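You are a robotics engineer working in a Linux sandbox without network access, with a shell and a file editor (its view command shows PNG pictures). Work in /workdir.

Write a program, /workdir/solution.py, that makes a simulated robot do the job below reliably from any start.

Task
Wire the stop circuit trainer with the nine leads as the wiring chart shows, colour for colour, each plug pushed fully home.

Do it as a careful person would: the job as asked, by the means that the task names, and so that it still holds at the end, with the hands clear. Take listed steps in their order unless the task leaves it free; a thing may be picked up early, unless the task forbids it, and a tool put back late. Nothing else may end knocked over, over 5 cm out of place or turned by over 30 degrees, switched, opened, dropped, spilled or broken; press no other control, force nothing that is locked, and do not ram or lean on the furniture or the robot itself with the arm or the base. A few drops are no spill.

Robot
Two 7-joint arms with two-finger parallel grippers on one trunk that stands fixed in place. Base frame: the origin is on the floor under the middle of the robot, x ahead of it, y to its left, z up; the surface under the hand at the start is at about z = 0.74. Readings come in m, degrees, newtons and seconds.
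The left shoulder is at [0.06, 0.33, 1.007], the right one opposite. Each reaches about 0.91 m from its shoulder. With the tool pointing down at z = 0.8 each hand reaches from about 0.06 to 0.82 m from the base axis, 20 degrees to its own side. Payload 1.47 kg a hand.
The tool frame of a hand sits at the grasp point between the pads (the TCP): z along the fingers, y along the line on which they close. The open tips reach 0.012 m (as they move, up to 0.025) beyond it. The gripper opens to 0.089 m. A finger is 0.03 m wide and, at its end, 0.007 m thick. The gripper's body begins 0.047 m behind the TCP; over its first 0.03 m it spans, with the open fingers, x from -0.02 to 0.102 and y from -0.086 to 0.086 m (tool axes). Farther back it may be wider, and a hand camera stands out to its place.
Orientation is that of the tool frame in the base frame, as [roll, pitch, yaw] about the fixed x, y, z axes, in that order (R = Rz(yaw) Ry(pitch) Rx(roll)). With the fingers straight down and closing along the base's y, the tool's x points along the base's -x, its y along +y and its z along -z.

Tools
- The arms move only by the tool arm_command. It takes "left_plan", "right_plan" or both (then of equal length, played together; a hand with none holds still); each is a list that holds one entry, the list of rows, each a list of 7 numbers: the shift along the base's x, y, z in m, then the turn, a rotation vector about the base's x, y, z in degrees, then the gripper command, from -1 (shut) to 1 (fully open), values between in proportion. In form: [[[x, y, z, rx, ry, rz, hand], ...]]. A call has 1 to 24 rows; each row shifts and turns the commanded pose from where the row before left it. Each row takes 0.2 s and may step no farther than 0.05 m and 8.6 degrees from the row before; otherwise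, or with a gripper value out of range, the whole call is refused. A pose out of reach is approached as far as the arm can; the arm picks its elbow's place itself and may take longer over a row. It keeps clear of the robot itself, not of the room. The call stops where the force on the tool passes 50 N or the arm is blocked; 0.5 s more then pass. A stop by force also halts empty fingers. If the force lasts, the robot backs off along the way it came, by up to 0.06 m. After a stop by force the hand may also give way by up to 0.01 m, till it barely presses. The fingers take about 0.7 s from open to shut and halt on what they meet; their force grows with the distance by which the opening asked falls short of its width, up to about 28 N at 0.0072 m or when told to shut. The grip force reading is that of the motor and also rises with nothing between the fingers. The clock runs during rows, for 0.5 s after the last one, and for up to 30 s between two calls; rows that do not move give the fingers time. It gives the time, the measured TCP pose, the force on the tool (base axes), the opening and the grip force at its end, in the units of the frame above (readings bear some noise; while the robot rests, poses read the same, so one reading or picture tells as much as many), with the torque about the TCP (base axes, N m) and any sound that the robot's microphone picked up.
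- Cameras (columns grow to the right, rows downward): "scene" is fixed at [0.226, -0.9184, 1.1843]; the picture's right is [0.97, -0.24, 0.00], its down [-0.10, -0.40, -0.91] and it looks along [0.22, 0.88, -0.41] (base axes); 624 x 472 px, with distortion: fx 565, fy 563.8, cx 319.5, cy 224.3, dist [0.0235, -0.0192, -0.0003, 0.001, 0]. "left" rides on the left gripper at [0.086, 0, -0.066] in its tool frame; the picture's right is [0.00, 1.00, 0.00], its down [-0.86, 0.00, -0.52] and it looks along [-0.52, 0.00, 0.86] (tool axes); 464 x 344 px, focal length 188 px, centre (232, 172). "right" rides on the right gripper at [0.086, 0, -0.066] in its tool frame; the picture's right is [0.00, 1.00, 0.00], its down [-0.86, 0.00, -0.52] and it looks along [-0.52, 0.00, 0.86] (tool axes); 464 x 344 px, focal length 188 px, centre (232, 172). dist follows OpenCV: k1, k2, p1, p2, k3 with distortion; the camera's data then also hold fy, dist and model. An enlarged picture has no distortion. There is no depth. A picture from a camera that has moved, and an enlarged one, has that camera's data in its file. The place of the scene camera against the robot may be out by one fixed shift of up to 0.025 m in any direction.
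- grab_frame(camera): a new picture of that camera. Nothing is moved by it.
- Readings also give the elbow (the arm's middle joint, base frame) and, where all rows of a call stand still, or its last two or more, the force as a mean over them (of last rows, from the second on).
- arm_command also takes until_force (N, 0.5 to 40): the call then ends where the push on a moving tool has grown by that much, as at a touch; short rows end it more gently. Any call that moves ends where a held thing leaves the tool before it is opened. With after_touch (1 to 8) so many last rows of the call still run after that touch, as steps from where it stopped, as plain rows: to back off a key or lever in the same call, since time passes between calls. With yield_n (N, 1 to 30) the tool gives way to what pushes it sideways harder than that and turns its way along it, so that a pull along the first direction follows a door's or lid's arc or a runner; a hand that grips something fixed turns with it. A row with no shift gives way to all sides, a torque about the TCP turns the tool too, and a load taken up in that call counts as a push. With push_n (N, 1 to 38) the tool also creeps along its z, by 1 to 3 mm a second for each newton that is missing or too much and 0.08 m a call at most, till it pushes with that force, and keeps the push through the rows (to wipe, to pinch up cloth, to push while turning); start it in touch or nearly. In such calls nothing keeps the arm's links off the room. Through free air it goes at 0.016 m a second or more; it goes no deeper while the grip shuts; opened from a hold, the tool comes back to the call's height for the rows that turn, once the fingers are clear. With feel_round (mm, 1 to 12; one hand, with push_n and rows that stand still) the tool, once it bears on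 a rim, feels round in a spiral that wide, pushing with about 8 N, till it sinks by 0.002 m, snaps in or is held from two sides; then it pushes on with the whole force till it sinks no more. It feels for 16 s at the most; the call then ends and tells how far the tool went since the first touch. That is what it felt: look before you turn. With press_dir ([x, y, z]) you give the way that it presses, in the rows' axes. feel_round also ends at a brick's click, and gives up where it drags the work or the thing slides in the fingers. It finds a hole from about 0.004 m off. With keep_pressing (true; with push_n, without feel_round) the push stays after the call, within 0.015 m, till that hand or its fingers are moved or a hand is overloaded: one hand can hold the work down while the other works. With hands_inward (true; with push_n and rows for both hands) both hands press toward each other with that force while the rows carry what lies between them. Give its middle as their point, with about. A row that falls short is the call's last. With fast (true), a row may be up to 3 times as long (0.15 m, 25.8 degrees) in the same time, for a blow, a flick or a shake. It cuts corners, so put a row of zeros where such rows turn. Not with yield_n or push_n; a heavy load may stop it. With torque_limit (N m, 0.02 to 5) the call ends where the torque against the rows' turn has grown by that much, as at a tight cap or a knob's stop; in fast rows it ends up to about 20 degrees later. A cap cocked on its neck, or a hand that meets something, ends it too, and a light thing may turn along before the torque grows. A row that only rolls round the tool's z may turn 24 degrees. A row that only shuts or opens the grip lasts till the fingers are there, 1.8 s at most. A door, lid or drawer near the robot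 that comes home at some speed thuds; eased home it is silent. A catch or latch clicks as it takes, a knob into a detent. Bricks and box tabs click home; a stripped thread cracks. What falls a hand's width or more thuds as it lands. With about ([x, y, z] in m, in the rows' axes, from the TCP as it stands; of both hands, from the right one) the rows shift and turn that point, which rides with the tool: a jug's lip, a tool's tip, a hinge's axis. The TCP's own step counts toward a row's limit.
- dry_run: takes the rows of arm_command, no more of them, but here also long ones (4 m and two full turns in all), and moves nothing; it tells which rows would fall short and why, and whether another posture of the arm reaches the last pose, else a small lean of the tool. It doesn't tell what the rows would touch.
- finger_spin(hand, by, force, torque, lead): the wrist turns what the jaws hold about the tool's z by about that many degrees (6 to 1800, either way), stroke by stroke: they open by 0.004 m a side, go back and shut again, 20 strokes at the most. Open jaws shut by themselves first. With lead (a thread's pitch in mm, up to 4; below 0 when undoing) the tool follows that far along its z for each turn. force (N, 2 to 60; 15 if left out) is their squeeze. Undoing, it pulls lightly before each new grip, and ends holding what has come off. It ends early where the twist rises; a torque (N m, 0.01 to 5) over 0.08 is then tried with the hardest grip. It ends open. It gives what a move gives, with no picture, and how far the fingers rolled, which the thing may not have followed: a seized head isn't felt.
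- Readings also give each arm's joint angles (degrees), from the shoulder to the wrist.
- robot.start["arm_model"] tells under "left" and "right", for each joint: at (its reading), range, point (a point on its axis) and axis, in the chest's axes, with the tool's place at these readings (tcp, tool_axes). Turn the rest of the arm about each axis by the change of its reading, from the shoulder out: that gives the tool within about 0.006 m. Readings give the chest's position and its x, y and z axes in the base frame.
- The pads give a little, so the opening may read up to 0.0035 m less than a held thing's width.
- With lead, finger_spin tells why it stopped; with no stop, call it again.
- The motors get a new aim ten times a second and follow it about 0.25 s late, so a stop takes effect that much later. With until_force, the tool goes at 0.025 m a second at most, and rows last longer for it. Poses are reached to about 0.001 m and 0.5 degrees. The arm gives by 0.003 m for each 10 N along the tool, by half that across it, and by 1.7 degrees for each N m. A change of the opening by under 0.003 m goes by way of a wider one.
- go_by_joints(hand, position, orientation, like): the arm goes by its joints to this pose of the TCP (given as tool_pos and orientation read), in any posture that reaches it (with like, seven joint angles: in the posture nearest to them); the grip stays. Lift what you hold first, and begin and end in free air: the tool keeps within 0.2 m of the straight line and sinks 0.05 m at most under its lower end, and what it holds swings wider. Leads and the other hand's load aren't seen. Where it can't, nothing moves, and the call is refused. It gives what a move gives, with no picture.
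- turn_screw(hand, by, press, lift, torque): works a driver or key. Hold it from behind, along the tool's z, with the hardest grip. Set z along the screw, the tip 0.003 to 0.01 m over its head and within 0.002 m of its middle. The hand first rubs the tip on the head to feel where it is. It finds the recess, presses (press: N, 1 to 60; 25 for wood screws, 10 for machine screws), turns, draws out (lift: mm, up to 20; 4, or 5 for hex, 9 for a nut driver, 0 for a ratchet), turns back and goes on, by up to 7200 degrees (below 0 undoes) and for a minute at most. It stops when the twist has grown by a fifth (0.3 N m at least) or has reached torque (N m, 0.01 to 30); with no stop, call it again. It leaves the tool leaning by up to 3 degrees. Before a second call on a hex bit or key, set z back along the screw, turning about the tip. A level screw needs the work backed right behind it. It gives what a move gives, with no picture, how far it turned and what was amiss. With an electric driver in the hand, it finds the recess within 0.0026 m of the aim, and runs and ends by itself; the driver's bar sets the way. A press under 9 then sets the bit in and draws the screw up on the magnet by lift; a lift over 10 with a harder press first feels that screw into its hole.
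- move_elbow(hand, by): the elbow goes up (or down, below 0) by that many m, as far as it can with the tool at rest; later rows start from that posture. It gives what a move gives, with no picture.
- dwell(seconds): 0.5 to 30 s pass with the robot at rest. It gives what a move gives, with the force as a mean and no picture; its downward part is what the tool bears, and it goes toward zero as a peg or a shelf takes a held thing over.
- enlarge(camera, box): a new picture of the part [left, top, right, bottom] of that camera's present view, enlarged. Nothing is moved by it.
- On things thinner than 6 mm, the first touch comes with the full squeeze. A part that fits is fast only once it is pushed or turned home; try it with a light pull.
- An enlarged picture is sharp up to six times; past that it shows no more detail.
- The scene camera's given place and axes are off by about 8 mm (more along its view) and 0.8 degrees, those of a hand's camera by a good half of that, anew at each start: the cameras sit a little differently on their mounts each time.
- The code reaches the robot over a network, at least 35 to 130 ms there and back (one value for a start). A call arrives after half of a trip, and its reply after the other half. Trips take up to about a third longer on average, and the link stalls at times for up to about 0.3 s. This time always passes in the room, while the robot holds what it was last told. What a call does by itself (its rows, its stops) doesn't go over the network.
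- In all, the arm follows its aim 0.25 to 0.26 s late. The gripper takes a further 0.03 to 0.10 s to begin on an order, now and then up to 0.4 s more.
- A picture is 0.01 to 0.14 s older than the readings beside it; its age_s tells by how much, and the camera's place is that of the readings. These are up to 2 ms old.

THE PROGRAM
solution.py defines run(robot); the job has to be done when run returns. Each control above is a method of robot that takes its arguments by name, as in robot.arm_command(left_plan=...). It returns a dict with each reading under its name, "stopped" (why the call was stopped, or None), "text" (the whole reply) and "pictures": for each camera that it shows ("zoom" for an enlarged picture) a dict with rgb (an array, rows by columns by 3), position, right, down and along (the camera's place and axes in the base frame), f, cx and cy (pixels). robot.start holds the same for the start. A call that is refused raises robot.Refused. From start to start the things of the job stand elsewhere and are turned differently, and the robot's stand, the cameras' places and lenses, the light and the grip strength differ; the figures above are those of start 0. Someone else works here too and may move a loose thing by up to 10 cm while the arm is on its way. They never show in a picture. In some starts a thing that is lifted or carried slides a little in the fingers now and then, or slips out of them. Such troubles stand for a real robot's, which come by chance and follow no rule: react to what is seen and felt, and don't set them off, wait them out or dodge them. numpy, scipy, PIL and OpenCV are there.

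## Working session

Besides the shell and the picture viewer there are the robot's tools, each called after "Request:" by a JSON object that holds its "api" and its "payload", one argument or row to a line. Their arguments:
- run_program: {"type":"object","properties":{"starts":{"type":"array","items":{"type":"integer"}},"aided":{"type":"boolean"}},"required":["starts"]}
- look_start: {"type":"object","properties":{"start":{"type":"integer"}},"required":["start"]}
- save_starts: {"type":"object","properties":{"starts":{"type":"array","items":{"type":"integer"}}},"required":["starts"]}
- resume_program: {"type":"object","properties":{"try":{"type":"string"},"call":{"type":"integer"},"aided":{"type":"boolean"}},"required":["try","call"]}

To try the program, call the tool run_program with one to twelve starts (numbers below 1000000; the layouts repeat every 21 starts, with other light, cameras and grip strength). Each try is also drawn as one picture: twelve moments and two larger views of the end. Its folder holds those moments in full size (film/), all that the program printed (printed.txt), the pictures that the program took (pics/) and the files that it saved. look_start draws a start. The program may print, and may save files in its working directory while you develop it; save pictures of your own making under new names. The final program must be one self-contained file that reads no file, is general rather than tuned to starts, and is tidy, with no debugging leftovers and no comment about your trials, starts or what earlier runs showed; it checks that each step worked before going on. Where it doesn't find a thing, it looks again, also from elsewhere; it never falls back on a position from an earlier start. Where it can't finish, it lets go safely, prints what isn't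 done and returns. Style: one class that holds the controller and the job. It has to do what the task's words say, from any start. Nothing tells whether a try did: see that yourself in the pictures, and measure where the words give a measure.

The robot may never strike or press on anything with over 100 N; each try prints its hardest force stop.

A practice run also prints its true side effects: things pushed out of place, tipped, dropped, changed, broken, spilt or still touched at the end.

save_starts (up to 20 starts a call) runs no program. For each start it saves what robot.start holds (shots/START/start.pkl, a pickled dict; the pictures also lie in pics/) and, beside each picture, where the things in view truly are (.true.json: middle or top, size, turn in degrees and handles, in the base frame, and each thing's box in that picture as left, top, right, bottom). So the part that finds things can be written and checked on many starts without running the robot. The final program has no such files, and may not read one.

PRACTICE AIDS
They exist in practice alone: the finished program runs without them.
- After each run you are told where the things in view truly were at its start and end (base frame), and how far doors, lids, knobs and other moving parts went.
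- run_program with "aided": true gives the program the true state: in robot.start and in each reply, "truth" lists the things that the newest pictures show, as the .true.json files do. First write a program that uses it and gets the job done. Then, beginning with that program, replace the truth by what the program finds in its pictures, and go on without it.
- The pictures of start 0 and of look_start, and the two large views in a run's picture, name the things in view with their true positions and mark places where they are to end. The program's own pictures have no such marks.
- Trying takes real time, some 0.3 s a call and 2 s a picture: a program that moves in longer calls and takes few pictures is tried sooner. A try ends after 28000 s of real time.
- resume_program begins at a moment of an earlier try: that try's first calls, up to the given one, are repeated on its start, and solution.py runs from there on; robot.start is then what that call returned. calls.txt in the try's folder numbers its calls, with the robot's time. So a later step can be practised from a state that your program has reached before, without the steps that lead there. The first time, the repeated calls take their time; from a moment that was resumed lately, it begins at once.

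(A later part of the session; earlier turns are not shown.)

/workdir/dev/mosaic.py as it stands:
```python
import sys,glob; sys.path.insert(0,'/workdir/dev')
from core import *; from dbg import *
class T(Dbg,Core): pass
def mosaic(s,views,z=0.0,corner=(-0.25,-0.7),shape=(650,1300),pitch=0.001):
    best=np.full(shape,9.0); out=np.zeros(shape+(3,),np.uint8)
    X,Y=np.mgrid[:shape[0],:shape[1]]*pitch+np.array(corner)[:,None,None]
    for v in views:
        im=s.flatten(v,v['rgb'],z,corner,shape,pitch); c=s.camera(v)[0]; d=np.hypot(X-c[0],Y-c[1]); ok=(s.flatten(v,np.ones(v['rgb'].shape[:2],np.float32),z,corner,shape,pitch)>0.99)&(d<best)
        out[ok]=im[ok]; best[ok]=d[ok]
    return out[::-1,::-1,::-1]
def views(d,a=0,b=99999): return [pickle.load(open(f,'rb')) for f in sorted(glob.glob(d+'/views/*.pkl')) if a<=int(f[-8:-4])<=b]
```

```bash
cd /workdir/dev; cat job.py
```

```text
from see import *


class Job(See):
    WIRING = (("green", "D", "H"), ("green", "C", "G"), ("yellow", "B", "F"), ("yellow", "A", "E"),
              ("black", "P", "OUT"), ("blue", "R", "N"), ("blue", "M", "V-"), ("red", "K", "IN"), ("red", "J", "V+"))
    UP = np.array([0.0, 0.0, 1.0])
    ZONES = (-0.33, -0.03, 0.27)
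    HOVER = 0.16
    TOP = 0.50

    # ------------------------------------------------------------ looking round

    def nearest_hand(self, point):
        """The hand that sees a place best; the working one unless the other is much nearer."""
        far = {h: np.linalg.norm((self.arms[h]["point"][0] - point)[:2]) for h in self.HANDS}
        return min(self.HANDS, key=lambda h: max(far[h], 0.5) - 0.09 * (h == self.working))

    def survey(self, colour, zones):
        """A coarse model of the leads in some zones of the bench."""
        views, here = [], self.pose(self.working or "left")[1]
        for y in sorted(zones, key=lambda y: abs(y - here)):
            centre = np.array([0.07, y, 0.0])
            views += self.inspect(self.nearest_hand(centre), centre, 0.58)
        return self.model_of(views, colour, np.array([-0.22, min(zones) - 0.29]), np.array([0.33, max(zones) + 0.29]))

    def close_up(self, hand, colour, point, span=0.2):
        """A fine model of what lies round a point."""
        views = self.inspect(hand, point, span)
        return self.model_of(views, colour, point - 0.42 * span, point + 0.42 * span)

    def model_of(self, views, colour, low, high):
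        scene = self.carve(views, low, high)
        scene.plugs = [p for p in self.find_plugs(scene, [colour]) if not self.socket_of(p.centre)]
        scene.all = np.vstack(scene.points)
        scene.colours = np.concatenate([np.full(len(p), k) for k, p in enumerate(scene.points)])
        return scene

    def socket_of(self, point):
        return next((n for n in self.seated if np.linalg.norm(point - self.sockets[n] - 0.015 * self.UP) < 0.012), None)

    # ------------------------------------------------------------ grips

    def solid(self, points, margin=0.0):
        """Height of what is fixed under points, with the plugs that are in their sockets."""
        height = self.floor(points, margin)
        for name in self.seated:
            near = np.linalg.norm((points - self.sockets[name])[..., :2], axis=-1) < 0.007 + margin
            height = np.where(near, self.FACE + self.BARREL + 0.003, height)
        return height

    def lowest_tips(self, pose, opening, margin=0.0012):
        """How low the finger tips can come at this pose without touching what is fixed."""
        u, v = np.mgrid[-0.015:0.0151:0.005, 0:1.01:0.25].reshape(2, -1)
        lowest = 0.0
        for thick, rise in ((0.007, 0.0), (0.01, 0.004), (0.013, 0.008), (0.045, 0.036)):
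            points = np.vstack([np.c_[u, sign * (opening / 2 + thick * v), 0 * u] for sign in (1, -1)])
            lowest = max(lowest, self.solid(pose[:3] + points @ self.axes(pose).T, margin).max() - rise)
        body = np.mgrid[-0.02:0.103:0.01, -0.086:0.087:0.01, 0:1].reshape(3, -1).T
        return max(lowest, self.solid(pose[:3] + body @ self.axes(pose).T, margin).max() - 0.069)

    def crowding(self, points, pose, opening):
        """About how many millimetres of cable are in the fingers' way."""
        u, v, h = ((points - pose[:3]) @ self.axes(pose) * [1, 1, -1] + [0, 0, self.TIPS]).T
        v = np.abs(v) - opening / 2
        weight = np.select([(v < 0.0075) & (h > -0.001), (v < 0.0135) & (h > 1.3 * (v - 0.007)), (v < 0.03) & (h > 0.036)], [1, 0.4, 0.05])
        weight = weight * np.clip((0.017 - np.abs(u)) / 0.003, 0, 1) * np.where(h > 0.02, 0.4, 1)
        return weight.sum() / 5

    def plug_grips(self, scene, plug):
        """Ways to take a plug by its rear with the fingers pointing down, the best first."""
        near = np.linalg.norm((scene.all - plug.rear)[:, :2], axis=1) < 0.05
        points, own = scene.all[near], scene.colours[near] == plug.colour
        raised = points - np.outer(np.clip(points[:, 2] - plug.centre[2], -0.006, 0.008), self.UP) * 0.7
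        outlet = plug.rear + self.OUTLET * plug.axis
        itself = (self.apart(raised, plug.rear, plug.axis, self.BARREL) < np.where(own, 0.0092, 0.0075)) | \
            own & (self.apart(raised, outlet, plug.outlet, 0.016) < 0.0055)
        points, grips = points[~itself], []
        if plug.axis[2] < -0.85:
            ways = [(plug.rear + 0.006 * plug.axis, self.bearing(plug.outlet) + turn, 0.018, plug.rear[2] - 0.013, cost)
                    for turn, cost in ((90, 0), (-90, 0), (60, 1), (120, 1), (-60, 1), (-120, 1), (180, 4), (0, 4))]
        else:
            level, side = self.unit(plug.axis * [1, 1, 0]), self.across(plug.axis)[0]
            ways = [(plug.rear + front * plug.axis - 0.015 * level + shift * side, self.bearing(-plug.axis), opening,
                     (plug.rear + 0.006 * plug.axis)[2] - 0.010, (self.FRONTS[0] - front) * 1200 + (0.019 - opening) * 500 + abs(shift) * 800)
                    for front in self.FRONTS for opening, shift in ((0.019, 0), (0.016, 0), (0.016, 0.001), (0.016, -0.001))]
        for point, yaw, opening, wanted, cost in ways:
            pose = np.r_[point[:2], 0, yaw, 0, 0]
            tips = max(wanted, self.lowest_tips(pose, opening) + 0.0003)
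            pose[2] = tips + self.TIPS
            if tips < wanted + 0.0058:
                grips.append(Record(pose=pose, opening=opening, plug=plug, colour=plug.colour,
                                    cost=cost + self.crowding(points, pose, opening)))
        return sorted(grips, key=lambda g: g.cost)

    def descend(self, hand, grip):
        """Bring the open fingers down round the thing, pushing neighbours aside; false if something stops them."""
        lifted = lambda z: grip.pose + np.r_[z * self.UP, 0, 0, 0]
        self.move(hand, lifted(0.04), opening=grip.opening, step=0.03, rest=1)
        self.move(hand, lifted(0.012), step=0.005, until_force=4)
        self.note("above", self.pose(hand) - grip.pose)
        for wider in (0.012, 0.022, None):
            self.move(hand, lifted(-0.0007), step=0.002, until_force=3)
            short = self.pose(hand)[2] - grip.pose[2]
            self.note("descended", self.pose(hand) - grip.pose, self.force(hand))
            tips = self.pose(hand)[2] - self.TIPS
            if not 0.0015 < short < 0.009 or wider is None or self.lowest_tips(grip.pose, grip.opening + wider) > tips:
                break
            self.move(hand, opening=grip.opening + wider)
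            self.move(hand, lifted(short + 0.001), opening=grip.opening, rest=3)
        return short < 0.0018

    def take(self, hand, grip):
        """Take hold of a plug and lift it a little; gives its place in the fingers, or None."""
        above = np.r_[grip.pose[:2], self.HOVER, grip.pose[3:]]
        if not self.reach(hand, above, grip.posture):
            return None
        plug, held = grip.plug, None
        if self.descend(hand, grip):
            self.move(hand, opening=0.0)
            self.note("closed", self.width(hand))
            if 0.0105 < self.width(hand) < 0.0135:
                pose = self.pose(hand)
                held = Record(colour=plug.colour, rear=(plug.rear - pose[:3]) @ self.axes(pose) * [1, 0, 1],
                              axis=self.unit(plug.axis @ self.axes(pose) * [1, 0, 1]), outlet=plug.outlet @ self.axes(pose))
                held.anchor = self.PIVOT, self.UP, (held.rear + self.PIVOT * held.axis)[2]
        if held is None:
            self.move(hand, opening=max(grip.opening, self.width(hand) + 0.005))
        self.rise(hand, 0.03, step=0.005, until_force=12)
        self.note("lifted", self.width(hand), self.force(hand), self.reading["stopped"])
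        if held is None or self.width(hand) < 0.0105:
            self.rise(hand, self.HOVER - self.pose(hand)[2], opening=0.02)
            return None
        return held

    def rise(self, hand, by, **options):
        return self.move(hand, self.aimed(hand) + np.r_[by * self.UP, 0, 0, 0], **options)

    def holding(self, hand):
        return self.width(hand) > 0.0105

    # ------------------------------------------------------------ turning a plug upright

    def stations(self, scene, near):
        """Places on the panel's walls where a pin can bear, the best first."""
        x0, x1, y0, y1, _ = self.PANEL
        places = [((x, y, 0), yaw) for y in np.arange(y0 + 0.02, y1 - 0.01, 0.02) for x, yaw in ((x1, 0), (x0, 180))]
        places += [((x, y, 0), yaw) for x in np.arange(x0 + 0.02, x1 - 0.01, 0.02) for y, yaw in ((y1, 90), (y0, -90))]
        points, found = scene.all[scene.all[:, 2] > 0.012], []
        for place, yaw in places:
            out = self.heading(yaw)
            u, v, z = ((points - place) @ np.array([out, np.cross(self.UP, out), self.UP]).T).T
            swept = (np.abs(v) < 0.022) & (u < 0.065) & (z > 0.012 + 0.45 * u.clip(0) - 1.2 * u.clip(None, 0)) | \
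                (np.abs(v) < 0.09) & (u > -0.14) & (u < 0.1) & (z > 0.085)
            far = max(np.linalg.norm((place + 0.03 * out - p)[:2]) for p in near)
            seen = len(self.showing(scene.views, place + 0.01 * out + 0.02 * self.UP))
            cost = swept.sum() / 15 + 10 * far + 150 * max(0, far - 0.26) + 2 * max(0, 3 - seen) + (0, 0.3, 1)[abs(yaw) // 90]
            cost += 3 * (self.floor(place - 0.03 * out, 0.02) > 0.045)
            found.append(Record(place=np.array(place), yaw=yaw, cost=cost))
        return sorted(found, key=lambda s: s.cost)

    TILT, FRONTS, PIVOT = 52, (0.013, 0.011), 0.005

    def pivot_path(self, held, station):
        """Poses that bear the pin on a wall and swing the hand over it till the plug hangs along the fingers."""
        pitch, out = np.degrees(np.arctan2(held.axis[2], -held.axis[0])), self.heading(station.yaw)
        first, poses = np.clip(self.TILT - pitch, 0, 55), []
        for turned in np.linspace(pitch, 90, 10):
            slope = np.radians(min(first + turned, 84 + turned / 15))
            pose = np.r_[0, 0, 0, station.yaw, np.degrees(slope) - turned, 0]
            tip = station.place + 0.0019 * out + (0.02 + 0.004 * turned / 90) * self.UP
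            lever = (self.LENGTH - self.PIVOT) * (np.cos(slope) * out + np.sin(slope) * self.UP)
            pose[:3] = tip + lever - self.axes(pose) @ (held.rear + self.PIVOT * held.axis)
            poses.append(pose)
        clear = poses[0] + np.r_[0.007 * out, 0, 0, 0]
        return np.array([np.r_[clear[:2], self.HOVER, clear[3:]], clear] + poses)

    def upright(self, held):
        return held.axis[2] > np.cos(np.radians(14))

    @staticmethod
    def swing(held, axis):
        """Note that the held plug has turned between the pads."""
        angle = np.arctan2(axis[0], axis[2]) - np.arctan2(held.axis[0], held.axis[2])
        held.axis, held.outlet = axis, Rotation.from_rotvec([0, angle, 0]).apply(held.outlet)

    def pivot(self, hand, held, station):
        """Turn the held plug in the fingers; the hand is over the station."""
        path = self.pivot_path(held, station)
        self.move(hand, path[1] + np.r_[0.03 * self.UP, 0, 0, 0], step=0.03)
        done = self.move(hand, path[1], step=0.005, until_force=4) and self.move(hand, path[2:], step=0.004, until_force=12)
        pose = self.pose(hand)
        self.note("pivoted", done, pose - path[-1], self.force(hand), self.width(hand))
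        if done:
            out, turn = self.heading(station.yaw), self.axes(pose)
            held.anchor = 0.044, out @ turn, out @ (station.place - pose[:3]) + 0.0019
            held.rear = held.rear + self.PIVOT * (held.axis - self.UP)
            self.swing(held, self.UP)
        self.move(hand, self.aimed(hand) + np.r_[0.003 * self.heading(station.yaw) + 0.05 * self.UP, 0, 0, 0], step=0.02)
        return done and self.holding(hand)

    # ------------------------------------------------------------ plugging in

    def carry_pose(self, held, tip, yaw):
        """The pose that holds the plug upright with its tip at a point."""
        pose = np.r_[0, 0, 0, yaw, np.degrees(np.arctan2(-held.axis[0], held.axis[2])), 0]
        pose[:3] = tip - self.axes(pose) @ (held.rear + self.LENGTH * held.axis)
        return pose

    def check_hold(self, hand, held, view=None):
        """Look how the plug sits in the fingers; false if it isn't seen there."""
        view = view or self.look(hand, self.point_of(hand, held, 0.018), 0.115)
        pose = self.to_pose(hand, *view["tool"])
        place, turn, (s, normal, level) = pose[:3], self.axes(pose), held.anchor
        anchor = s, turn @ normal, turn @ normal @ place + level
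        rear, axis, clear, tip = self.gauge(view, held.colour, place + turn @ held.rear, turn @ held.axis, anchor)
        self.note("hold", ((rear - place) @ turn * 1000).round(1), "angle", np.degrees(np.arcsin((axis @ turn)[:2])).round(1),
                  "tip", ((rear + self.LENGTH * axis - place) @ turn * 1000).round(1), round(clear, 2), tip)
        if clear < 0.35:
            return False
        held.rear, held.view = (rear - place) @ turn, view
        self.swing(held, axis @ turn)
        return True

    def plain_spot(self, scene, held, socket, yaw):
        """A pose near the socket at which the hand's camera sees the plug against the bare panel."""
        pose = self.carry_pose(held, self.sockets[socket] + 0.045 * self.UP, yaw)
        points = pose[:3] + (held.rear + np.array([-0.008, 0.034, 0.044, 0.052])[:, None] * held.axis) @ self.axes(pose).T
        eye = pose[:3] + self.axes(pose) @ self.EYE
        behind = eye + (points - eye) * ((self.FACE - eye[2]) / (points[:, 2:] - eye[2]))
        busy = self.print.copy()
        cells = lambda p: tuple(np.moveaxis(np.clip((p[..., :2] - self.PANEL[:4:2]) * 2000, 0, (399, 839)).astype(int), -1, 0))
        busy[cells(scene.all[scene.all[:, 2] > self.FACE])] = 1
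        busy[[0, -1]] = busy[:, [0, -1]] = 1
        for name in self.seated:
            busy[cells(self.sockets[name] + np.linspace(0, 0.6, 20)[:, None] * (behind[2] - points[2]))] = 1
        room = cv2.distanceTransform(1 - busy, cv2.DIST_L2, 3) / 2000
        shifts = np.mgrid[-0.07:0.0701:0.0025, -0.07:0.0701:0.0025, 0:1].reshape(3, -1).T
        score = room[cells(behind + shifts[:, None])].clip(0, 0.011) @ [1 if held.colour == 4 else 0.3, 1, 1, 1]
        return pose + np.r_[shifts[np.argmax(score - 0.03 * np.linalg.norm(shifts, axis=1))], 0, 0, 0]

    def point_of(self, hand, held, s=See.LENGTH):
        """Where a point of the held plug's axis is; the tip, unless told otherwise."""
        pose = self.pose(hand)
        return pose[:3] + self.axes(pose) @ (held.rear + s * held.axis)

    def trim(self, hand, held, tip):
        """Bring the pin's tip to a point by small steps, as the arm's joints stick a little."""
        for k in range(4):
            miss = tip - self.point_of(hand, held)
            if np.linalg.norm(miss[:2]) < 0.0005 + 0.0001 * k and abs(miss[2]) < 0.001:
                break
            self.move(hand, self.aimed(hand) + np.r_[miss * (0.7 if k else 1), 0, 0, 0], step=0.004)

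    def insert(self, hand, held, socket, yaw, scene):
        """Feel the pin's height on the socket's rim, then push it in; true once it is well in."""
        place = self.sockets[socket]
        self.move(hand, self.plain_spot(scene, held, socket, yaw), step=0.03, rest=2)
        if not self.check_hold(hand, held) or not self.upright(held):
            return False
        rim = place - 0.006 * self.axes(self.pose(hand))[:, 1] * np.sign(held.outlet[1] + 1e-6)
        self.move(hand, [self.carry_pose(held, rim + z * self.UP, yaw) for z in (0.04, 0.009)], step=0.02, rest=1)
        self.move(hand, self.carry_pose(held, rim - 0.009 * self.UP, yaw), step=0.0013, until_force=2)
        if not self.reading["stopped"]:
            return False
        pose = self.pose(hand)
        self.note("touch", self.point_of(hand, held) - rim, self.force(hand))
        held.anchor = self.LENGTH, self.axes(pose)[2], self.FACE - pose[2]
        if not self.check_hold(hand, held, held.view):
            return False
        for dx, dy in ((0, 0), (0, 0), (0.0015, 0), (-0.0015, 0), (0, 0.0015), (0, -0.0015)):
            aim = place + self.axes(pose)[:, :2] @ (dx, dy) * [1, 1, 0]
            self.move(hand, [self.aimed(hand) + np.r_[0.004 * self.UP, 0, 0, 0]] + [self.carry_pose(held, aim + z * self.UP, yaw) for z in (0.005, 0.003)], step=0.004)
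            self.trim(hand, held, aim + 0.0018 * self.UP)
            self.note("trimmed", self.point_of(hand, held) - place)
            self.rise(hand, -0.009, step=0.0013, until_force=3.5)
            self.note("entered", self.point_of(hand, held) - place, self.force(hand))
            if not self.holding(hand):
                return False
            if self.FACE - self.point_of(hand, held)[2] > 0.0035:
                self.move(hand, self.carry_pose(held, aim - 0.021 * self.UP, yaw), step=0.002, until_force=8)
                self.note("pushed", self.point_of(hand, held) - place, self.force(hand))
                return self.FACE - self.point_of(hand, held)[2] > 0.008
        return False

    def press_home(self, hand, socket, yaw):
        """Press on the plug with shut fingers; gives how far it then stands proud."""
        top = np.r_[self.sockets[socket] + (self.BARREL + self.TIPS) * self.UP, yaw, 0, 0]
        lifted = lambda z: top + np.r_[z * self.UP, 0, 0, 0]
        self.move(hand, lifted(0.016), opening=0.0, rest=3)
        self.move(hand, lifted(-0.004), step=0.003, until_force=4)
        self.move(hand, rest=9, push_n=22)
        self.note("pressed", self.pose(hand) - top, self.force(hand))
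        self.move(hand, lifted(0.012), rest=1)
        self.aim[hand] = self.measured(hand)
        self.move(hand, lifted(0.004), step=0.004)
        self.move(hand, lifted(-0.004), step=0.001, until_force=2)
        proud = self.pose(hand)[2] - top[2] if self.reading["stopped"] else -1
        self.note("proud", socket, proud)
        self.move(hand, lifted(0.02), rest=1)
        return proud

    # ------------------------------------------------------------ carrying

    def landing_spot(self, scene, hand, socket):
        """A bare place on the table for a lead's free plug, within the lead's reach of the socket."""
        spots = np.mgrid[-0.11:0.24:0.01, -0.55:0.45:0.01, 0:1].reshape(3, -1).T
        spots = spots[self.solid(spots, 0.04) == 0]
        seen = sum(self.read(v, v["hidden"], spots, 9.0) < 0.005 for v in scene.views)
        room = cKDTree(scene.all[:, :2]).query(spots[:, :2], 12)[0][:, -1].clip(0, 0.09)
        walls = sum(self.solid(spots, margin) > 0.01 for margin in (0.05, 0.06, 0.07, 0.08))
        far = np.linalg.norm((spots - self.sockets[socket])[:, :2], axis=1)
        reach = np.linalg.norm((spots - self.arms[hand]["point"][0])[:, :2], axis=1)
        cost = -100 * room + 0.8 * walls + 5 * far + 150 * (far - 0.28).clip(0) + 3 * (seen < 2) + 60 * (-0.07 - spots[:, 0]).clip(0)
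        cost += 60 * (reach - 0.55).clip(0) + 60 * (0.27 - reach).clip(0)
        return spots[cost.argmin()]

    def socket_yaws(self, held, socket):
        """Yaws of the hand at the socket, the best first: the cable is to leave over the near edge."""
        turn = np.degrees(np.arctan2(held.outlet[1], held.outlet[0]))
        return [180 + turn + d for d in (0, 20, -20, 40, -40, 60, -60, 90, -90)]

    def hands_for(self, grips, socket):
        """The best of the grips that a hand can take and then bring to the socket, with that hand."""
        found = []
        for hand in self.HANDS if grips else ():
            q, strain = self.postures(hand, np.array([g.pose for g in grips]), False)
            there = self.postures(hand, np.array([np.r_[self.sockets[socket][:2], z, yaw, 0, 0] for yaw in (90, -90) for z in (0.09, 0.2)]), False)[1].max()
            for grip, posture, s in zip(grips, q, strain):
                if max(s, there) < 0.9:
                    found.append(Record(**{**vars(grip), "cost": grip.cost + 3 * s + 2 * there + 0.5 * (hand != self.working)}, hand=hand, posture=posture))
        return min(found, key=lambda g: g.cost, default=None)

    def lift_free(self, hand, spot):
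        """Lift the held lead till it hangs free over the spot."""
        here = self.aimed(hand)
        towards = self.bearing(spot - self.arms[hand]["point"][0])
        for tilt, turn in ((0, 0), (30, 0), (55, 0), (30, 40), (30, -40)):
            top = np.r_[spot[:2], self.TOP, towards + turn, tilt, 0]
            top[3] = here[3] + self.wrap(top[3] - here[3])
            for yaw in (top[3], top[3] - 360 * np.sign(top[3] - here[3])):
                top[3] = yaw
                middle = np.r_[0.75 * here[:2] + 0.25 * spot[:2], 0.33, 0.4 * here[3:] + 0.6 * top[3:]]
                path = np.array([here, np.r_[here[:2], 0.14, here[3:]], middle, top])
                if self.follow(hand, self.joints(hand)[None], path[None])[1][0] < 0.9:
                    return self.move(hand, path[1], step=0.02) and self.move(hand, path[2:], until_force=5, unwound=True) \
                        and self.holding(hand)
        self.note("no way up")
        return False

    def swing_to(self, hand, options, high):
        """Go to the first of the options (lists of poses) that the arm can follow, turning the hand at a high place."""
        here = self.aimed(hand)
        for k, poses in enumerate(options):
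            poses = np.array(poses, float)
            poses[:, 3] += here[3] + self.wrap(poses[0, 3] - here[3]) - poses[0, 3]
            for whole in (0, -360 * np.sign(poses[0, 3] - here[3])):
                poses[:, 3] += whole
                turn = abs(poses[0, 3] - here[3])
                over = np.r_[high, here[3] + (poses[0, 3] - here[3]) * 0.5, 0, 0]
                ways = [[over, poses[0]]] if turn > 60 else [[poses[0]]]
                for way in ways:
                    path = np.array([here, *way, *poses[1:]])
                    if turn < 300 and self.follow(hand, self.joints(hand)[None], path[None])[1][0] < 0.95:
                        return k if self.move(hand, way, step=0.025, unwound=True) else None
        return None

    def put_down(self, hand, spot=None):
        """Lay what is held on the table and let go."""
        self.note("put down")
        spot = self.spot if spot is None else spot
        self.rise(hand, max(0, self.HOVER - self.pose(hand)[2]), step=0.02)
        yaws = self.aimed(hand)[3] + np.array([0, 45, -45, 90, -90, 135, -135, 180])
        if self.holding(hand) and self.swing_to(hand, ([np.r_[spot[:2], z, yaw, 0, 0] for z in (0.11, 0.03)] for yaw in yaws), np.r_[spot[:2], 0.25]) is not None:
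            self.rise(hand, 0.08 - self.aimed(hand)[2])
            self.rise(hand, -0.05, step=0.004, until_force=2)
        self.move(hand, opening=0.04)
        self.rise(hand, self.HOVER - self.pose(hand)[2], step=0.03)
        return False

    def plug_in(self, colour, socket, mate):
        """One try at bringing a plug of the colour into the socket; mate is the socket for the lead's other end."""
        tether = self.seated.get(mate)
        place = self.sockets[socket]
        if tether:
            scene = self.survey(colour, [(place[1] + self.spot[1]) / 2])
            doubt, partner, _ = self.trace(scene, tether, scene.plugs)
            self.note("partner", doubt, partner and partner.centre, self.spot)
            plugs = [partner] if partner else sorted(scene.plugs, key=lambda p: np.linalg.norm(p.centre - self.spot))[:1]
        else:
            scene = self.survey(colour, self.ZONES[1:] if colour < 2 else self.ZONES[:2] if colour < 4 else self.ZONES)
            plugs = [p for p in scene.plugs if p.quality > 0.5]
        self.show(scene)
        rough = [g for g in (self.hands_for(self.plug_grips(scene, p), socket) for p in plugs) if g]
        self.note("rough", [(g.plug.centre.round(3), g.hand, round(g.cost, 1)) for g in rough])
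        for guess in sorted(rough, key=lambda g: g.cost)[:3]:
            close = self.close_up(guess.hand, colour, guess.plug.centre)
            self.show(close)
            found = [p for p in close.plugs if np.linalg.norm(p.centre - guess.plug.centre) < 0.02 and p.quality > 0.55]
            grip = self.hands_for([g for p in found for g in self.plug_grips(close, p)], socket)
            self.note("fine", grip and (grip.hand, grip.pose, grip.opening, grip.cost, grip.plug.axis, grip.plug.outlet))
            if grip and grip.cost < 12:
                break
        else:
            return False
        hand = grip.hand
        self.engage(hand)
        held = self.take(hand, grip)
        if held is None:
            return False
        self.check_hold(hand, held)
        if tether:
            anchor = tether.rear
            self.rise(hand, self.HOVER - self.pose(hand)[2], step=0.02)
        else:
            anchor = self.spot = self.landing_spot(scene, hand, socket)
            self.note("spot", self.spot)
            if not self.lift_free(hand, self.spot):
                return self.put_down(hand)
            self.peek(hand, self.spot + 0.25 * self.UP, 0.7)
            self.rise(hand, 0.41 - self.pose(hand)[2], step=0.02)
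        high = np.r_[anchor[:2] + 0.3 * (place - anchor)[:2], 0.3]
        if not self.upright(held):
            stations = self.stations(scene, (anchor, place))[:12]
            k = self.swing_to(hand, (self.pivot_path(held, s)[[0, 1, 6, 11]] for s in stations), high)
            self.note("station", k, k is not None and stations[k])
            if k is None or not self.pivot(hand, held, stations[k]):
                return self.put_down(hand)
            self.rise(hand, self.HOVER + 0.02 - self.pose(hand)[2])
        yaws = self.socket_yaws(held, socket)
        k = self.swing_to(hand, ([self.carry_pose(held, place + z * self.UP, yaw) for z in (0.08, 0)] for yaw in yaws), high)
        if k is None or not self.insert(hand, held, socket, yaws[k], scene):
            return self.put_down(hand)
        outlet = self.unit(self.axes(self.pose(hand)) @ held.outlet * [1, 1, 0])
        self.move(hand, opening=0.02)
        self.rise(hand, 0.02, step=0.01)
        self.seated[socket] = Record(colour=colour, rear=place + self.BARREL * self.UP, axis=-self.UP, outlet=outlet)
        self.press_home(hand, socket, yaws[k])
        self.rise(hand, self.HOVER + 0.02 - self.pose(hand)[2], opening=self.SPAN)
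        self.peek(hand, place, 0.5)
        return True

    def show(self, scene):
        pass

    def peek(self, hand, point, span):
        pass
```

```bash
cd /workdir/dev; cat rig.py dbg.py last.sh show.py vis.py t_b.py
```

```text
import sys; sys.path.insert(0,'/workdir/dev')
from job import *; from dbg import *
import vis, traceback
class T(Dbg,Job):
    def show(s,scene):
        os.makedirs('scenes',exist_ok=True)
        hi=scene.low[:2]+np.array(scene.votes.shape[1:])*s.CELL
        px=0.001 if hi[1]-scene.low[1]>0.4 else 0.0005
        cv2.imwrite('scenes/%04d.png'%s.ncalls,vis.top(s,scene,px=px,lo=scene.low[:2],hi=hi))
        s.note('scene',[v['call'] for v in scene.views][::4],' '.join('(%.0f,%.0f,%.0f q%.0f m%.0f)'%(*p.centre*1000,p.quality*100,p.margin*100) for p in scene.plugs))
        s.dump()
    def peek(s,hand,point,span): s.side(point,span)
import pickle, time, numpy as np, os
np.set_printoptions(precision=4,suppress=True,linewidth=220)
class Dbg:
    """mixin: log to log.txt, keep views"""
    def note(self,*w):
        with open('log.txt','a') as f: print('[%4d %6.1f %5.0f]'%(getattr(self,'ncalls',0),self.reading.get('time_s',0),time.process_time()),*w,file=f)
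    def extra(self):
        return [l[:200] for l in self.reading['text'].split('\n') if not l.startswith(('left_','right_','chest','time','stops so')) and 'allow a turn' not in l]
    def command(self,hand,rows,**o):
        ok=super().command(hand,rows,**o); self.ncalls=getattr(self,'ncalls',0)+1
        e=self.extra()
        if e or getattr(self,'verbose',0): self.note('  cmd',hand,len(rows),o or '',self.pose(hand).round(4),'w',self.width(hand),'F',self.force(hand).round(1),np.degrees(self.joints(hand)).round(0) if getattr(self,'verbose',0)>1 else '',e or '')
        return ok
    def jump(self,hand,pose,q=None):
        ok=super().jump(hand,pose,q); self.ncalls=getattr(self,'ncalls',0)+1
        e=self.extra()
        if e or getattr(self,'verbose',0): self.note('  jump',hand,ok,self.pose(hand).round(3),np.degrees(self.joints(hand)).round(0),e or '')
        return ok
    def picture(self,hand,box):
        v=super().picture(hand,box); self.ncalls=getattr(self,'ncalls',0)+1; v['call']=self.ncalls
        os.makedirs('views',exist_ok=True); pickle.dump({k:x for k,x in v.items() if k!='rgb'}|{'rgb':v['rgb']},open('views/%04d.pkl'%self.ncalls,'wb'))
        return v
    def dump(self,name=None):
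        d={k:v for k,v in self.__dict__.items() if k not in('robot',)}
        d['reading']={k:v for k,v in self.reading.items() if k!='pictures'}
        pickle.dump(d,open(name or 'state_%04d.pkl'%self.ncalls,'wb'))
    @classmethod
    def load(cls,path,robot=None):
        s=cls.__new__(cls); s.__dict__.update(pickle.load(open(path,'rb'))); s.robot=robot
        if robot is not None and 'left_tool_pos' in robot.start: s.reading=robot.start
        return s
    def side(self,p,span=0.12):
        c=self.scene_cam; w=self.turn@np.array(p[:3])+self.origin-np.array(c['position'])
        z=w@c['along']; u=c['cx']+c['f']*(w@c['right'])/z; v=c['cy']+c['f']*(w@c['down'])/z; h=np.clip(c["f"]*span/z/2,52,310)
        u=np.clip(u,h,624-h); v=np.clip(v,h*.756,472-h*.756)
        im=self.robot.enlarge(camera='scene',box=[int(u-h),int(v-h*.756),int(u+h),int(v+h*.756)])['pictures']['zoom']
        self.ncalls+=1; os.makedirs('views',exist_ok=True)
        import cv2
        pickle.dump(dict(rgb=cv2.resize(im['rgb'],(464,344)),call=self.ncalls,hand='scene'),open('views/%04d.pkl'%self.ncalls,'wb'))
    @property
    def scene_cam(self):
        k=int(os.getcwd().split('start')[-1])%21
        return pickle.load(open('/workdir/shots/%d/start.pkl'%k,'rb'))['pictures']['scene']
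#!/bin/bash
d=${1:-$(ls -d /workdir/runs/* | tail -1)}
grep -v "the force on the tool changed" $d/log.txt | cut -c1-${2:-260} | tail -${3:-70}; grep -A12 Traceback $d/printed.txt | tail -8 | cut -c1-200
import sys; sys.path.insert(0,'/workdir/dev')
from mosaic import *; from mont import mont
d=sys.argv[1] if sys.argv[1]!='-' else sorted(glob.glob('/workdir/runs/*'))[-1]
a,b=(int(sys.argv[2]),int(sys.argv[3])) if len(sys.argv)>3 else (0,99999)
cols=int(sys.argv[4]) if len(sys.argv)>4 else 4; sc=float(sys.argv[5]) if len(sys.argv)>5 else 0.7
ims=[]
for v in views(d,a,b):
    im=v['rgb'][...,::-1].copy(); cv2.putText(im,str(v['call']),(4,22),0,0.8,(255,0,255),2); ims.append(im)
mont(ims,'/workdir/pics/a.png',cols,sc)
import sys,glob,json,time; sys.path.insert(0,'/workdir/dev')
from see import *; from dbg import *; from mont import mont
from mosaic import mosaic, views
BGR=[(0,220,255),(0,200,0),(255,80,0),(0,0,255),(255,0,255)]
def likeim(v):
    im=np.einsum('khw,kc->hwc',v['like'],np.array(BGR,float)); im[v['hidden']>1]=60; im[v['murky']]=im[v['murky']]*0.3+40
    return im.clip(0,255).astype(np.uint8)
def draw(s,v,plugs=(),lines=()):
    im=v['rgb'][...,::-1].copy(); P=lambda p:(s.project(v,p).clip(-9999,9999)*16).astype(np.int32)
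    for p in plugs:
        for q in P(s.contour(s.camera(v)[0],p.rear,p.axis)[0]): cv2.circle(im,tuple(q),16,(255,255,255),-1,shift=4)
        cv2.polylines(im,[P(np.array([p.rear+.048*p.axis,p.rear+.021*p.axis,p.rear+.021*p.axis+.015*p.outlet]))],False,(255,255,0),1,shift=4)
    for l in lines: cv2.polylines(im,[P(l)],False,(255,255,255),1,shift=4)
    return im
def top(s,scene,lines=(),px=0.001,lo=(-0.2,-0.62),hi=(0.36,0.52)):
    sh=np.ceil((np.array(hi)-lo)/px).astype(int); im=np.full((*sh,3),40,np.uint8)
    P=lambda p:np.round((np.array(hi)-np.asarray(p)[...,:2])/px).astype(np.int32)[...,::-1]
    for b in (s.PANEL,s.RAIL): cv2.rectangle(im,tuple(P([b[0],b[2]])),tuple(P([b[1],b[3]])),(80,80,80),-1)
    for q in s.sockets.values(): cv2.circle(im,tuple(P(q)),int(0.008/px),(20,20,20),-1)
    pts=np.vstack([np.c_[p,np.full(len(p),k)] for k,p in enumerate(scene.points)]); pts=pts[np.argsort(pts[:,2])]
    u=P(pts); ok=(u>=0).all(1)&(u[:,0]<sh[1]-4)&(u[:,1]<sh[0]-4); col=np.array(BGR)[pts[:,3].astype(int)]*np.clip(0.45+pts[:,2:3]*9,0,1)
    n=int(round(s.CELL/px))
    for i in range(n):
        for j in range(n): im[u[ok,1]+i,u[ok,0]+j]=col[ok]
    for p in scene.plugs:
        cv2.polylines(im,[P([p.rear+.048*p.axis,p.rear,p.rear+.021*p.axis,p.rear+.021*p.axis+.015*p.outlet])],False,(255,255,255),1); cv2.circle(im,tuple(P(p.rear)),3,(255,255,255))
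        cv2.putText(im,'%d'%(p.quality*100),tuple(P(p.centre)+[8,-8]),0,0.35,(255,255,255))
    for l in lines: cv2.polylines(im,[np.ascontiguousarray(P(l))],False,(255,255,255),1)
    return im
from vis import *
class T(Dbg,See):
    def note(s,*a): pass
def truth(s,k):
    T_={}
    for f in glob.glob('/workdir/shots/%d/pics/*.true.json'%(k%21)):
        j=json.load(open(f)); j=j if isinstance(j,list) else j.get('things',j)
        for t in j:
            if 'plug' in t['name']: T_[(t['name'],tuple(t['centre']))]=t
    return [(s.COLOURS.index(n.split()[0]),s.turn.T@(np.array(m)-s.origin),t) for (n,m),t in T_.items()]
def load(k,run='015'):
    d='/workdir/runs/%s_start%d'%(run,k); n=T.load(d+'/setup.pkl').ncalls; V=views(d,n+1)
    if run!='008': return T.load(d+'/setup.pkl'),V
    if not os.path.exists(d+'/cal.pkl'):
        s=T.load(d+'/end.pkl'); s.calibrate(views(d),0.003); s.learn_print(views(d,0,n)); s.dump(d+'/cal.pkl')
    return T.load(d+'/cal.pkl'),V
if __name__=='__main__':
  ims=[]
  for k in map(int,sys.argv[2:]):
    s,V=load(k,sys.argv[1])
    t=time.time(); [s.study(v) for v in V]; t1=time.time(); sc=s.carve(V,np.array([-1,-1]),np.array([1,1])); t2=time.time(); s.find_plugs(sc); t3=time.time()
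    out=[]
    for c,m,tt in truth(s,k):
        e=[(np.linalg.norm(p.rear+0.024*p.axis+0.0045*p.outlet-m),i) for i,p in enumerate(sc.plugs) if p.colour==c]
        out.append('%s%.0f'%('ygbrk'[c],min(e)[0]*1000 if e else 999))
    print(k,'t %.1f %.1f %.1f'%(t1-t,t2-t1,t3-t2),[sum(p.colour==c for p in sc.plugs) for c in range(5)],' '.join(out),'| q',' '.join('%s%.0f/%.0f'%('ygbrk'[p.colour],p.quality*100,p.margin*100) for p in sc.plugs if p.quality<0.75 or p.margin<0.25))
    ims.append(top(s,sc,lo=(-0.2,-0.58),hi=(0.33,0.48)))
  mont(ims[:2],'/workdir/pics/a.png',1)
```

View /workdir/start0/pics/000_scene.png

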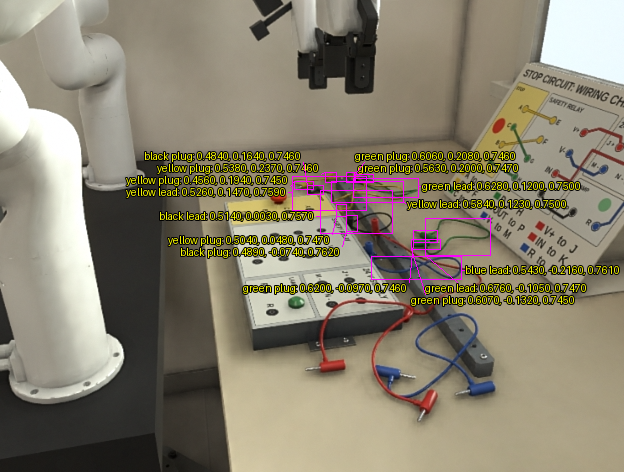

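```bash
cd /workdir; dev/last.sh runs/022_start1 220 45; ls runs/022_start1/scenes runs/022_start1/views | head -80 | tr '\n' ' '
```

```text
[ 102  156.9    13] above [ 0.0008 -0.0002  0.0114  0.2455  0.1     0.    ]
[ 103  158.9    13] descended [0.0006 0.0001 0.0034 0.2455 0.1    0.1   ] [-0.2997 -0.4002  1.5   ]
[ 106  162.9    13] descended [ 0.0006  0.0003  0.0034 -0.2545  0.1     0.1   ] [-0.5002  0.1996  1.1   ]
[ 109  166.9    13] descended [ 0.001   0.0004  0.0033  0.2455 -0.3    -0.1   ] [0.1991 1.1002 1.2   ]
[ 111  169.6    13] lifted 0.0207 [ 0.3004 -0.4998 -0.1   ] None
[ 112  171.3    13] ===== 52 0.015
[ 120  181.8    14] scene [114] (-47,-344,6 q67 m54) (-28,-380,6 q87 m64)
[ 120  181.8    15] right 21.04197376405146 0.016
[ 123  191.2    15] above [ 0.0007  0.0005  0.0107 -0.2059  0.     -0.1   ]
[ 124  193.3    15] descended [ 0.0008 -0.0003  0.0033 -0.2059 -0.1    -0.1   ] [0.2995 0.7002 1.4   ]
[ 127  196.8    15] descended [ 0.0002  0.0003  0.0032  0.2941 -0.     -0.1   ] [-0.4999 -0.1004  1.6   ]
[ 130  200.2    15] descended [ 0.0003 -0.0005  0.0034 -0.2059  0.3     0.2   ] [-0.4004  0.4997  1.1   ]
[ 132  202.9    15] lifted 0.0208 [-0.0999 -0.1001  0.3   ] None
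[ 133  204.1    15] ===== 42 0.013
[ 141  214.5    16] scene [135] (-45,-343,6 q71 m62) (-21,-389,6 q92 m60)
[ 141  214.5    16] right 21.196587151305955 0.016
[ 144  223.5    17] above [ 0.     -0.0004  0.0129  0.2104 -0.      0.    ]
[ 145  225.6    17] descended [ 0.0006 -0.0001  0.0031  0.2104 -0.      0.    ] [ 0.1005 -0.6999  0.6   ]
[ 148  229.6    17] descended [ 0.0008 -0.0002  0.0031 -0.0896 -0.1     0.    ] [-0.0995 -0.7001  0.6   ]
[ 151  233.3    17] descended [ 0.0008  0.0001  0.0031 -0.1896 -0.1     0.    ] [-0.5002  0.1996  0.8   ]
[ 153  236.0    17] lifted 0.0201 [-0.7002  0.1995  0.    ] None
[ 154  237.2    17] ===== 52 0.009
[ 162  247.5    18] scene [156] (-45,-345,6 q71 m41) (-38,-343,17 q45 m70) (-19,-392,6 q92 m62)
[ 162  247.5    18] right 20.62142006721288 0.016
[ 165  256.1    18] above [ 0.0012  0.0005  0.0119  0.1815 -0.     -0.1   ]
[ 166  258.2    18] descended [ 0.001   0.0008  0.0033  0.1815 -0.      0.    ] [-0.0002  0.3     0.7   ]
[ 169  261.7    18] descended [-0.0003  0.0002  0.0031 -0.2185 -0.1     0.    ] [-0.2999 -0.1002  1.    ]
[ 172  265.0    18] descended [-0.0001  0.0001  0.0031 -0.2185 -0.1     0.    ] [-0.0998 -0.3001  0.3   ]
[ 174  267.6    18] lifted 0.0214 [-0.0008  1.     -0.9   ] None
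[ 175  268.7    18] ===== 52 0.013
[ 183  279.1    20] scene [177] (-44,-345,6 q67 m50) (-19,-394,6 q90 m64)
[ 183  279.1    20] right 21.19931120311644 0.016
[ 186  285.8    20] above [-0.0013 -0.0003  0.0125  0.2158 -0.2     0.    ]
[ 187  287.7    20] descended [-0.0001 -0.0008  0.003   0.2158 -0.1     0.    ] [ 0.4998  0.2004 -0.2   ]
[ 190  291.4    20] descended [-0.0003 -0.0006  0.0031 -0.2842 -0.1     0.    ] [-1.2005  0.5991  0.9   ]
[ 193  294.8    20] descended [ 0.0001 -0.0003  0.0031  0.2158  0.3     0.2   ] [-0.5    -0.0004  1.2   ]
[ 195  297.5    20] lifted 0.0213 [ 0.5003 -0.3996  0.6   ] None
[ 196  298.9    20] ===== 52 0.011
[ 204  307.0    21] scene [198] (-20,-393,6 q92 m53) (-42,-342,6 q82 m57)
[ 204  307.0    21] right 20.913135757225664 0.019
[ 207  313.6    21] above [-0.0018 -0.      0.0117  0.0418  0.     -0.1   ]
[ 208  315.7    21] descended [ 0.0006  0.0008  0.0031  0.0418  0.     -0.1   ] [-0.3001  0.0998  1.2   ]
[ 211  319.2    21] descended [ 0.0008  0.0005  0.0031  0.0418 -0.      0.    ] [-0.1998 -0.2002  1.    ]
[ 214  322.7    21] descended [-0.0002 -0.0003  0.0033  0.0418 -0.      0.    ] [ 0.8004 -0.4994  0.5   ]
[ 216  325.5    21] lifted 0.0238 [ 0.6995  0.6005 -0.8   ] None
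runs/022_start1/scenes: 0043.png 0078.png 0099.png 0120.png 0141.png 0162.png 0183.png 0204.png  runs/022_start1/views: 0004.pkl 0006.pkl 0008.pkl 0010.pkl 0012.pkl 0014.pkl 0016.pkl 0018.pkl 0021.pkl 0023.pkl 0025.pkl 0027.pkl 0029.pkl 0031.pkl 0033.pkl 0035.pkl 0037.pkl 0039.pkl 0041.pkl 0043.pkl 0053.pkl 0061.pkl 0062.pkl 0072.pkl 0074.pkl 0076.pkl 0078.pkl 0093.pkl 0095.pkl 0097.pkl 0099.pkl 0114.pkl 0116.pkl 0118.pkl 0120.pkl 0135.pkl 0137.pkl 0139.pkl 0141.pkl 0156.pkl 0158.pkl 0160.pkl 0162.pkl 0177.pkl 0179.pkl 0181.pkl 0183.pkl 0198.pkl 0200.pkl 0202.pkl 0204.pkl 
```

```bash
cd /workdir; python dev/show.py runs/022_start1 110 142 4 0.7
```

```text
(no output)
```

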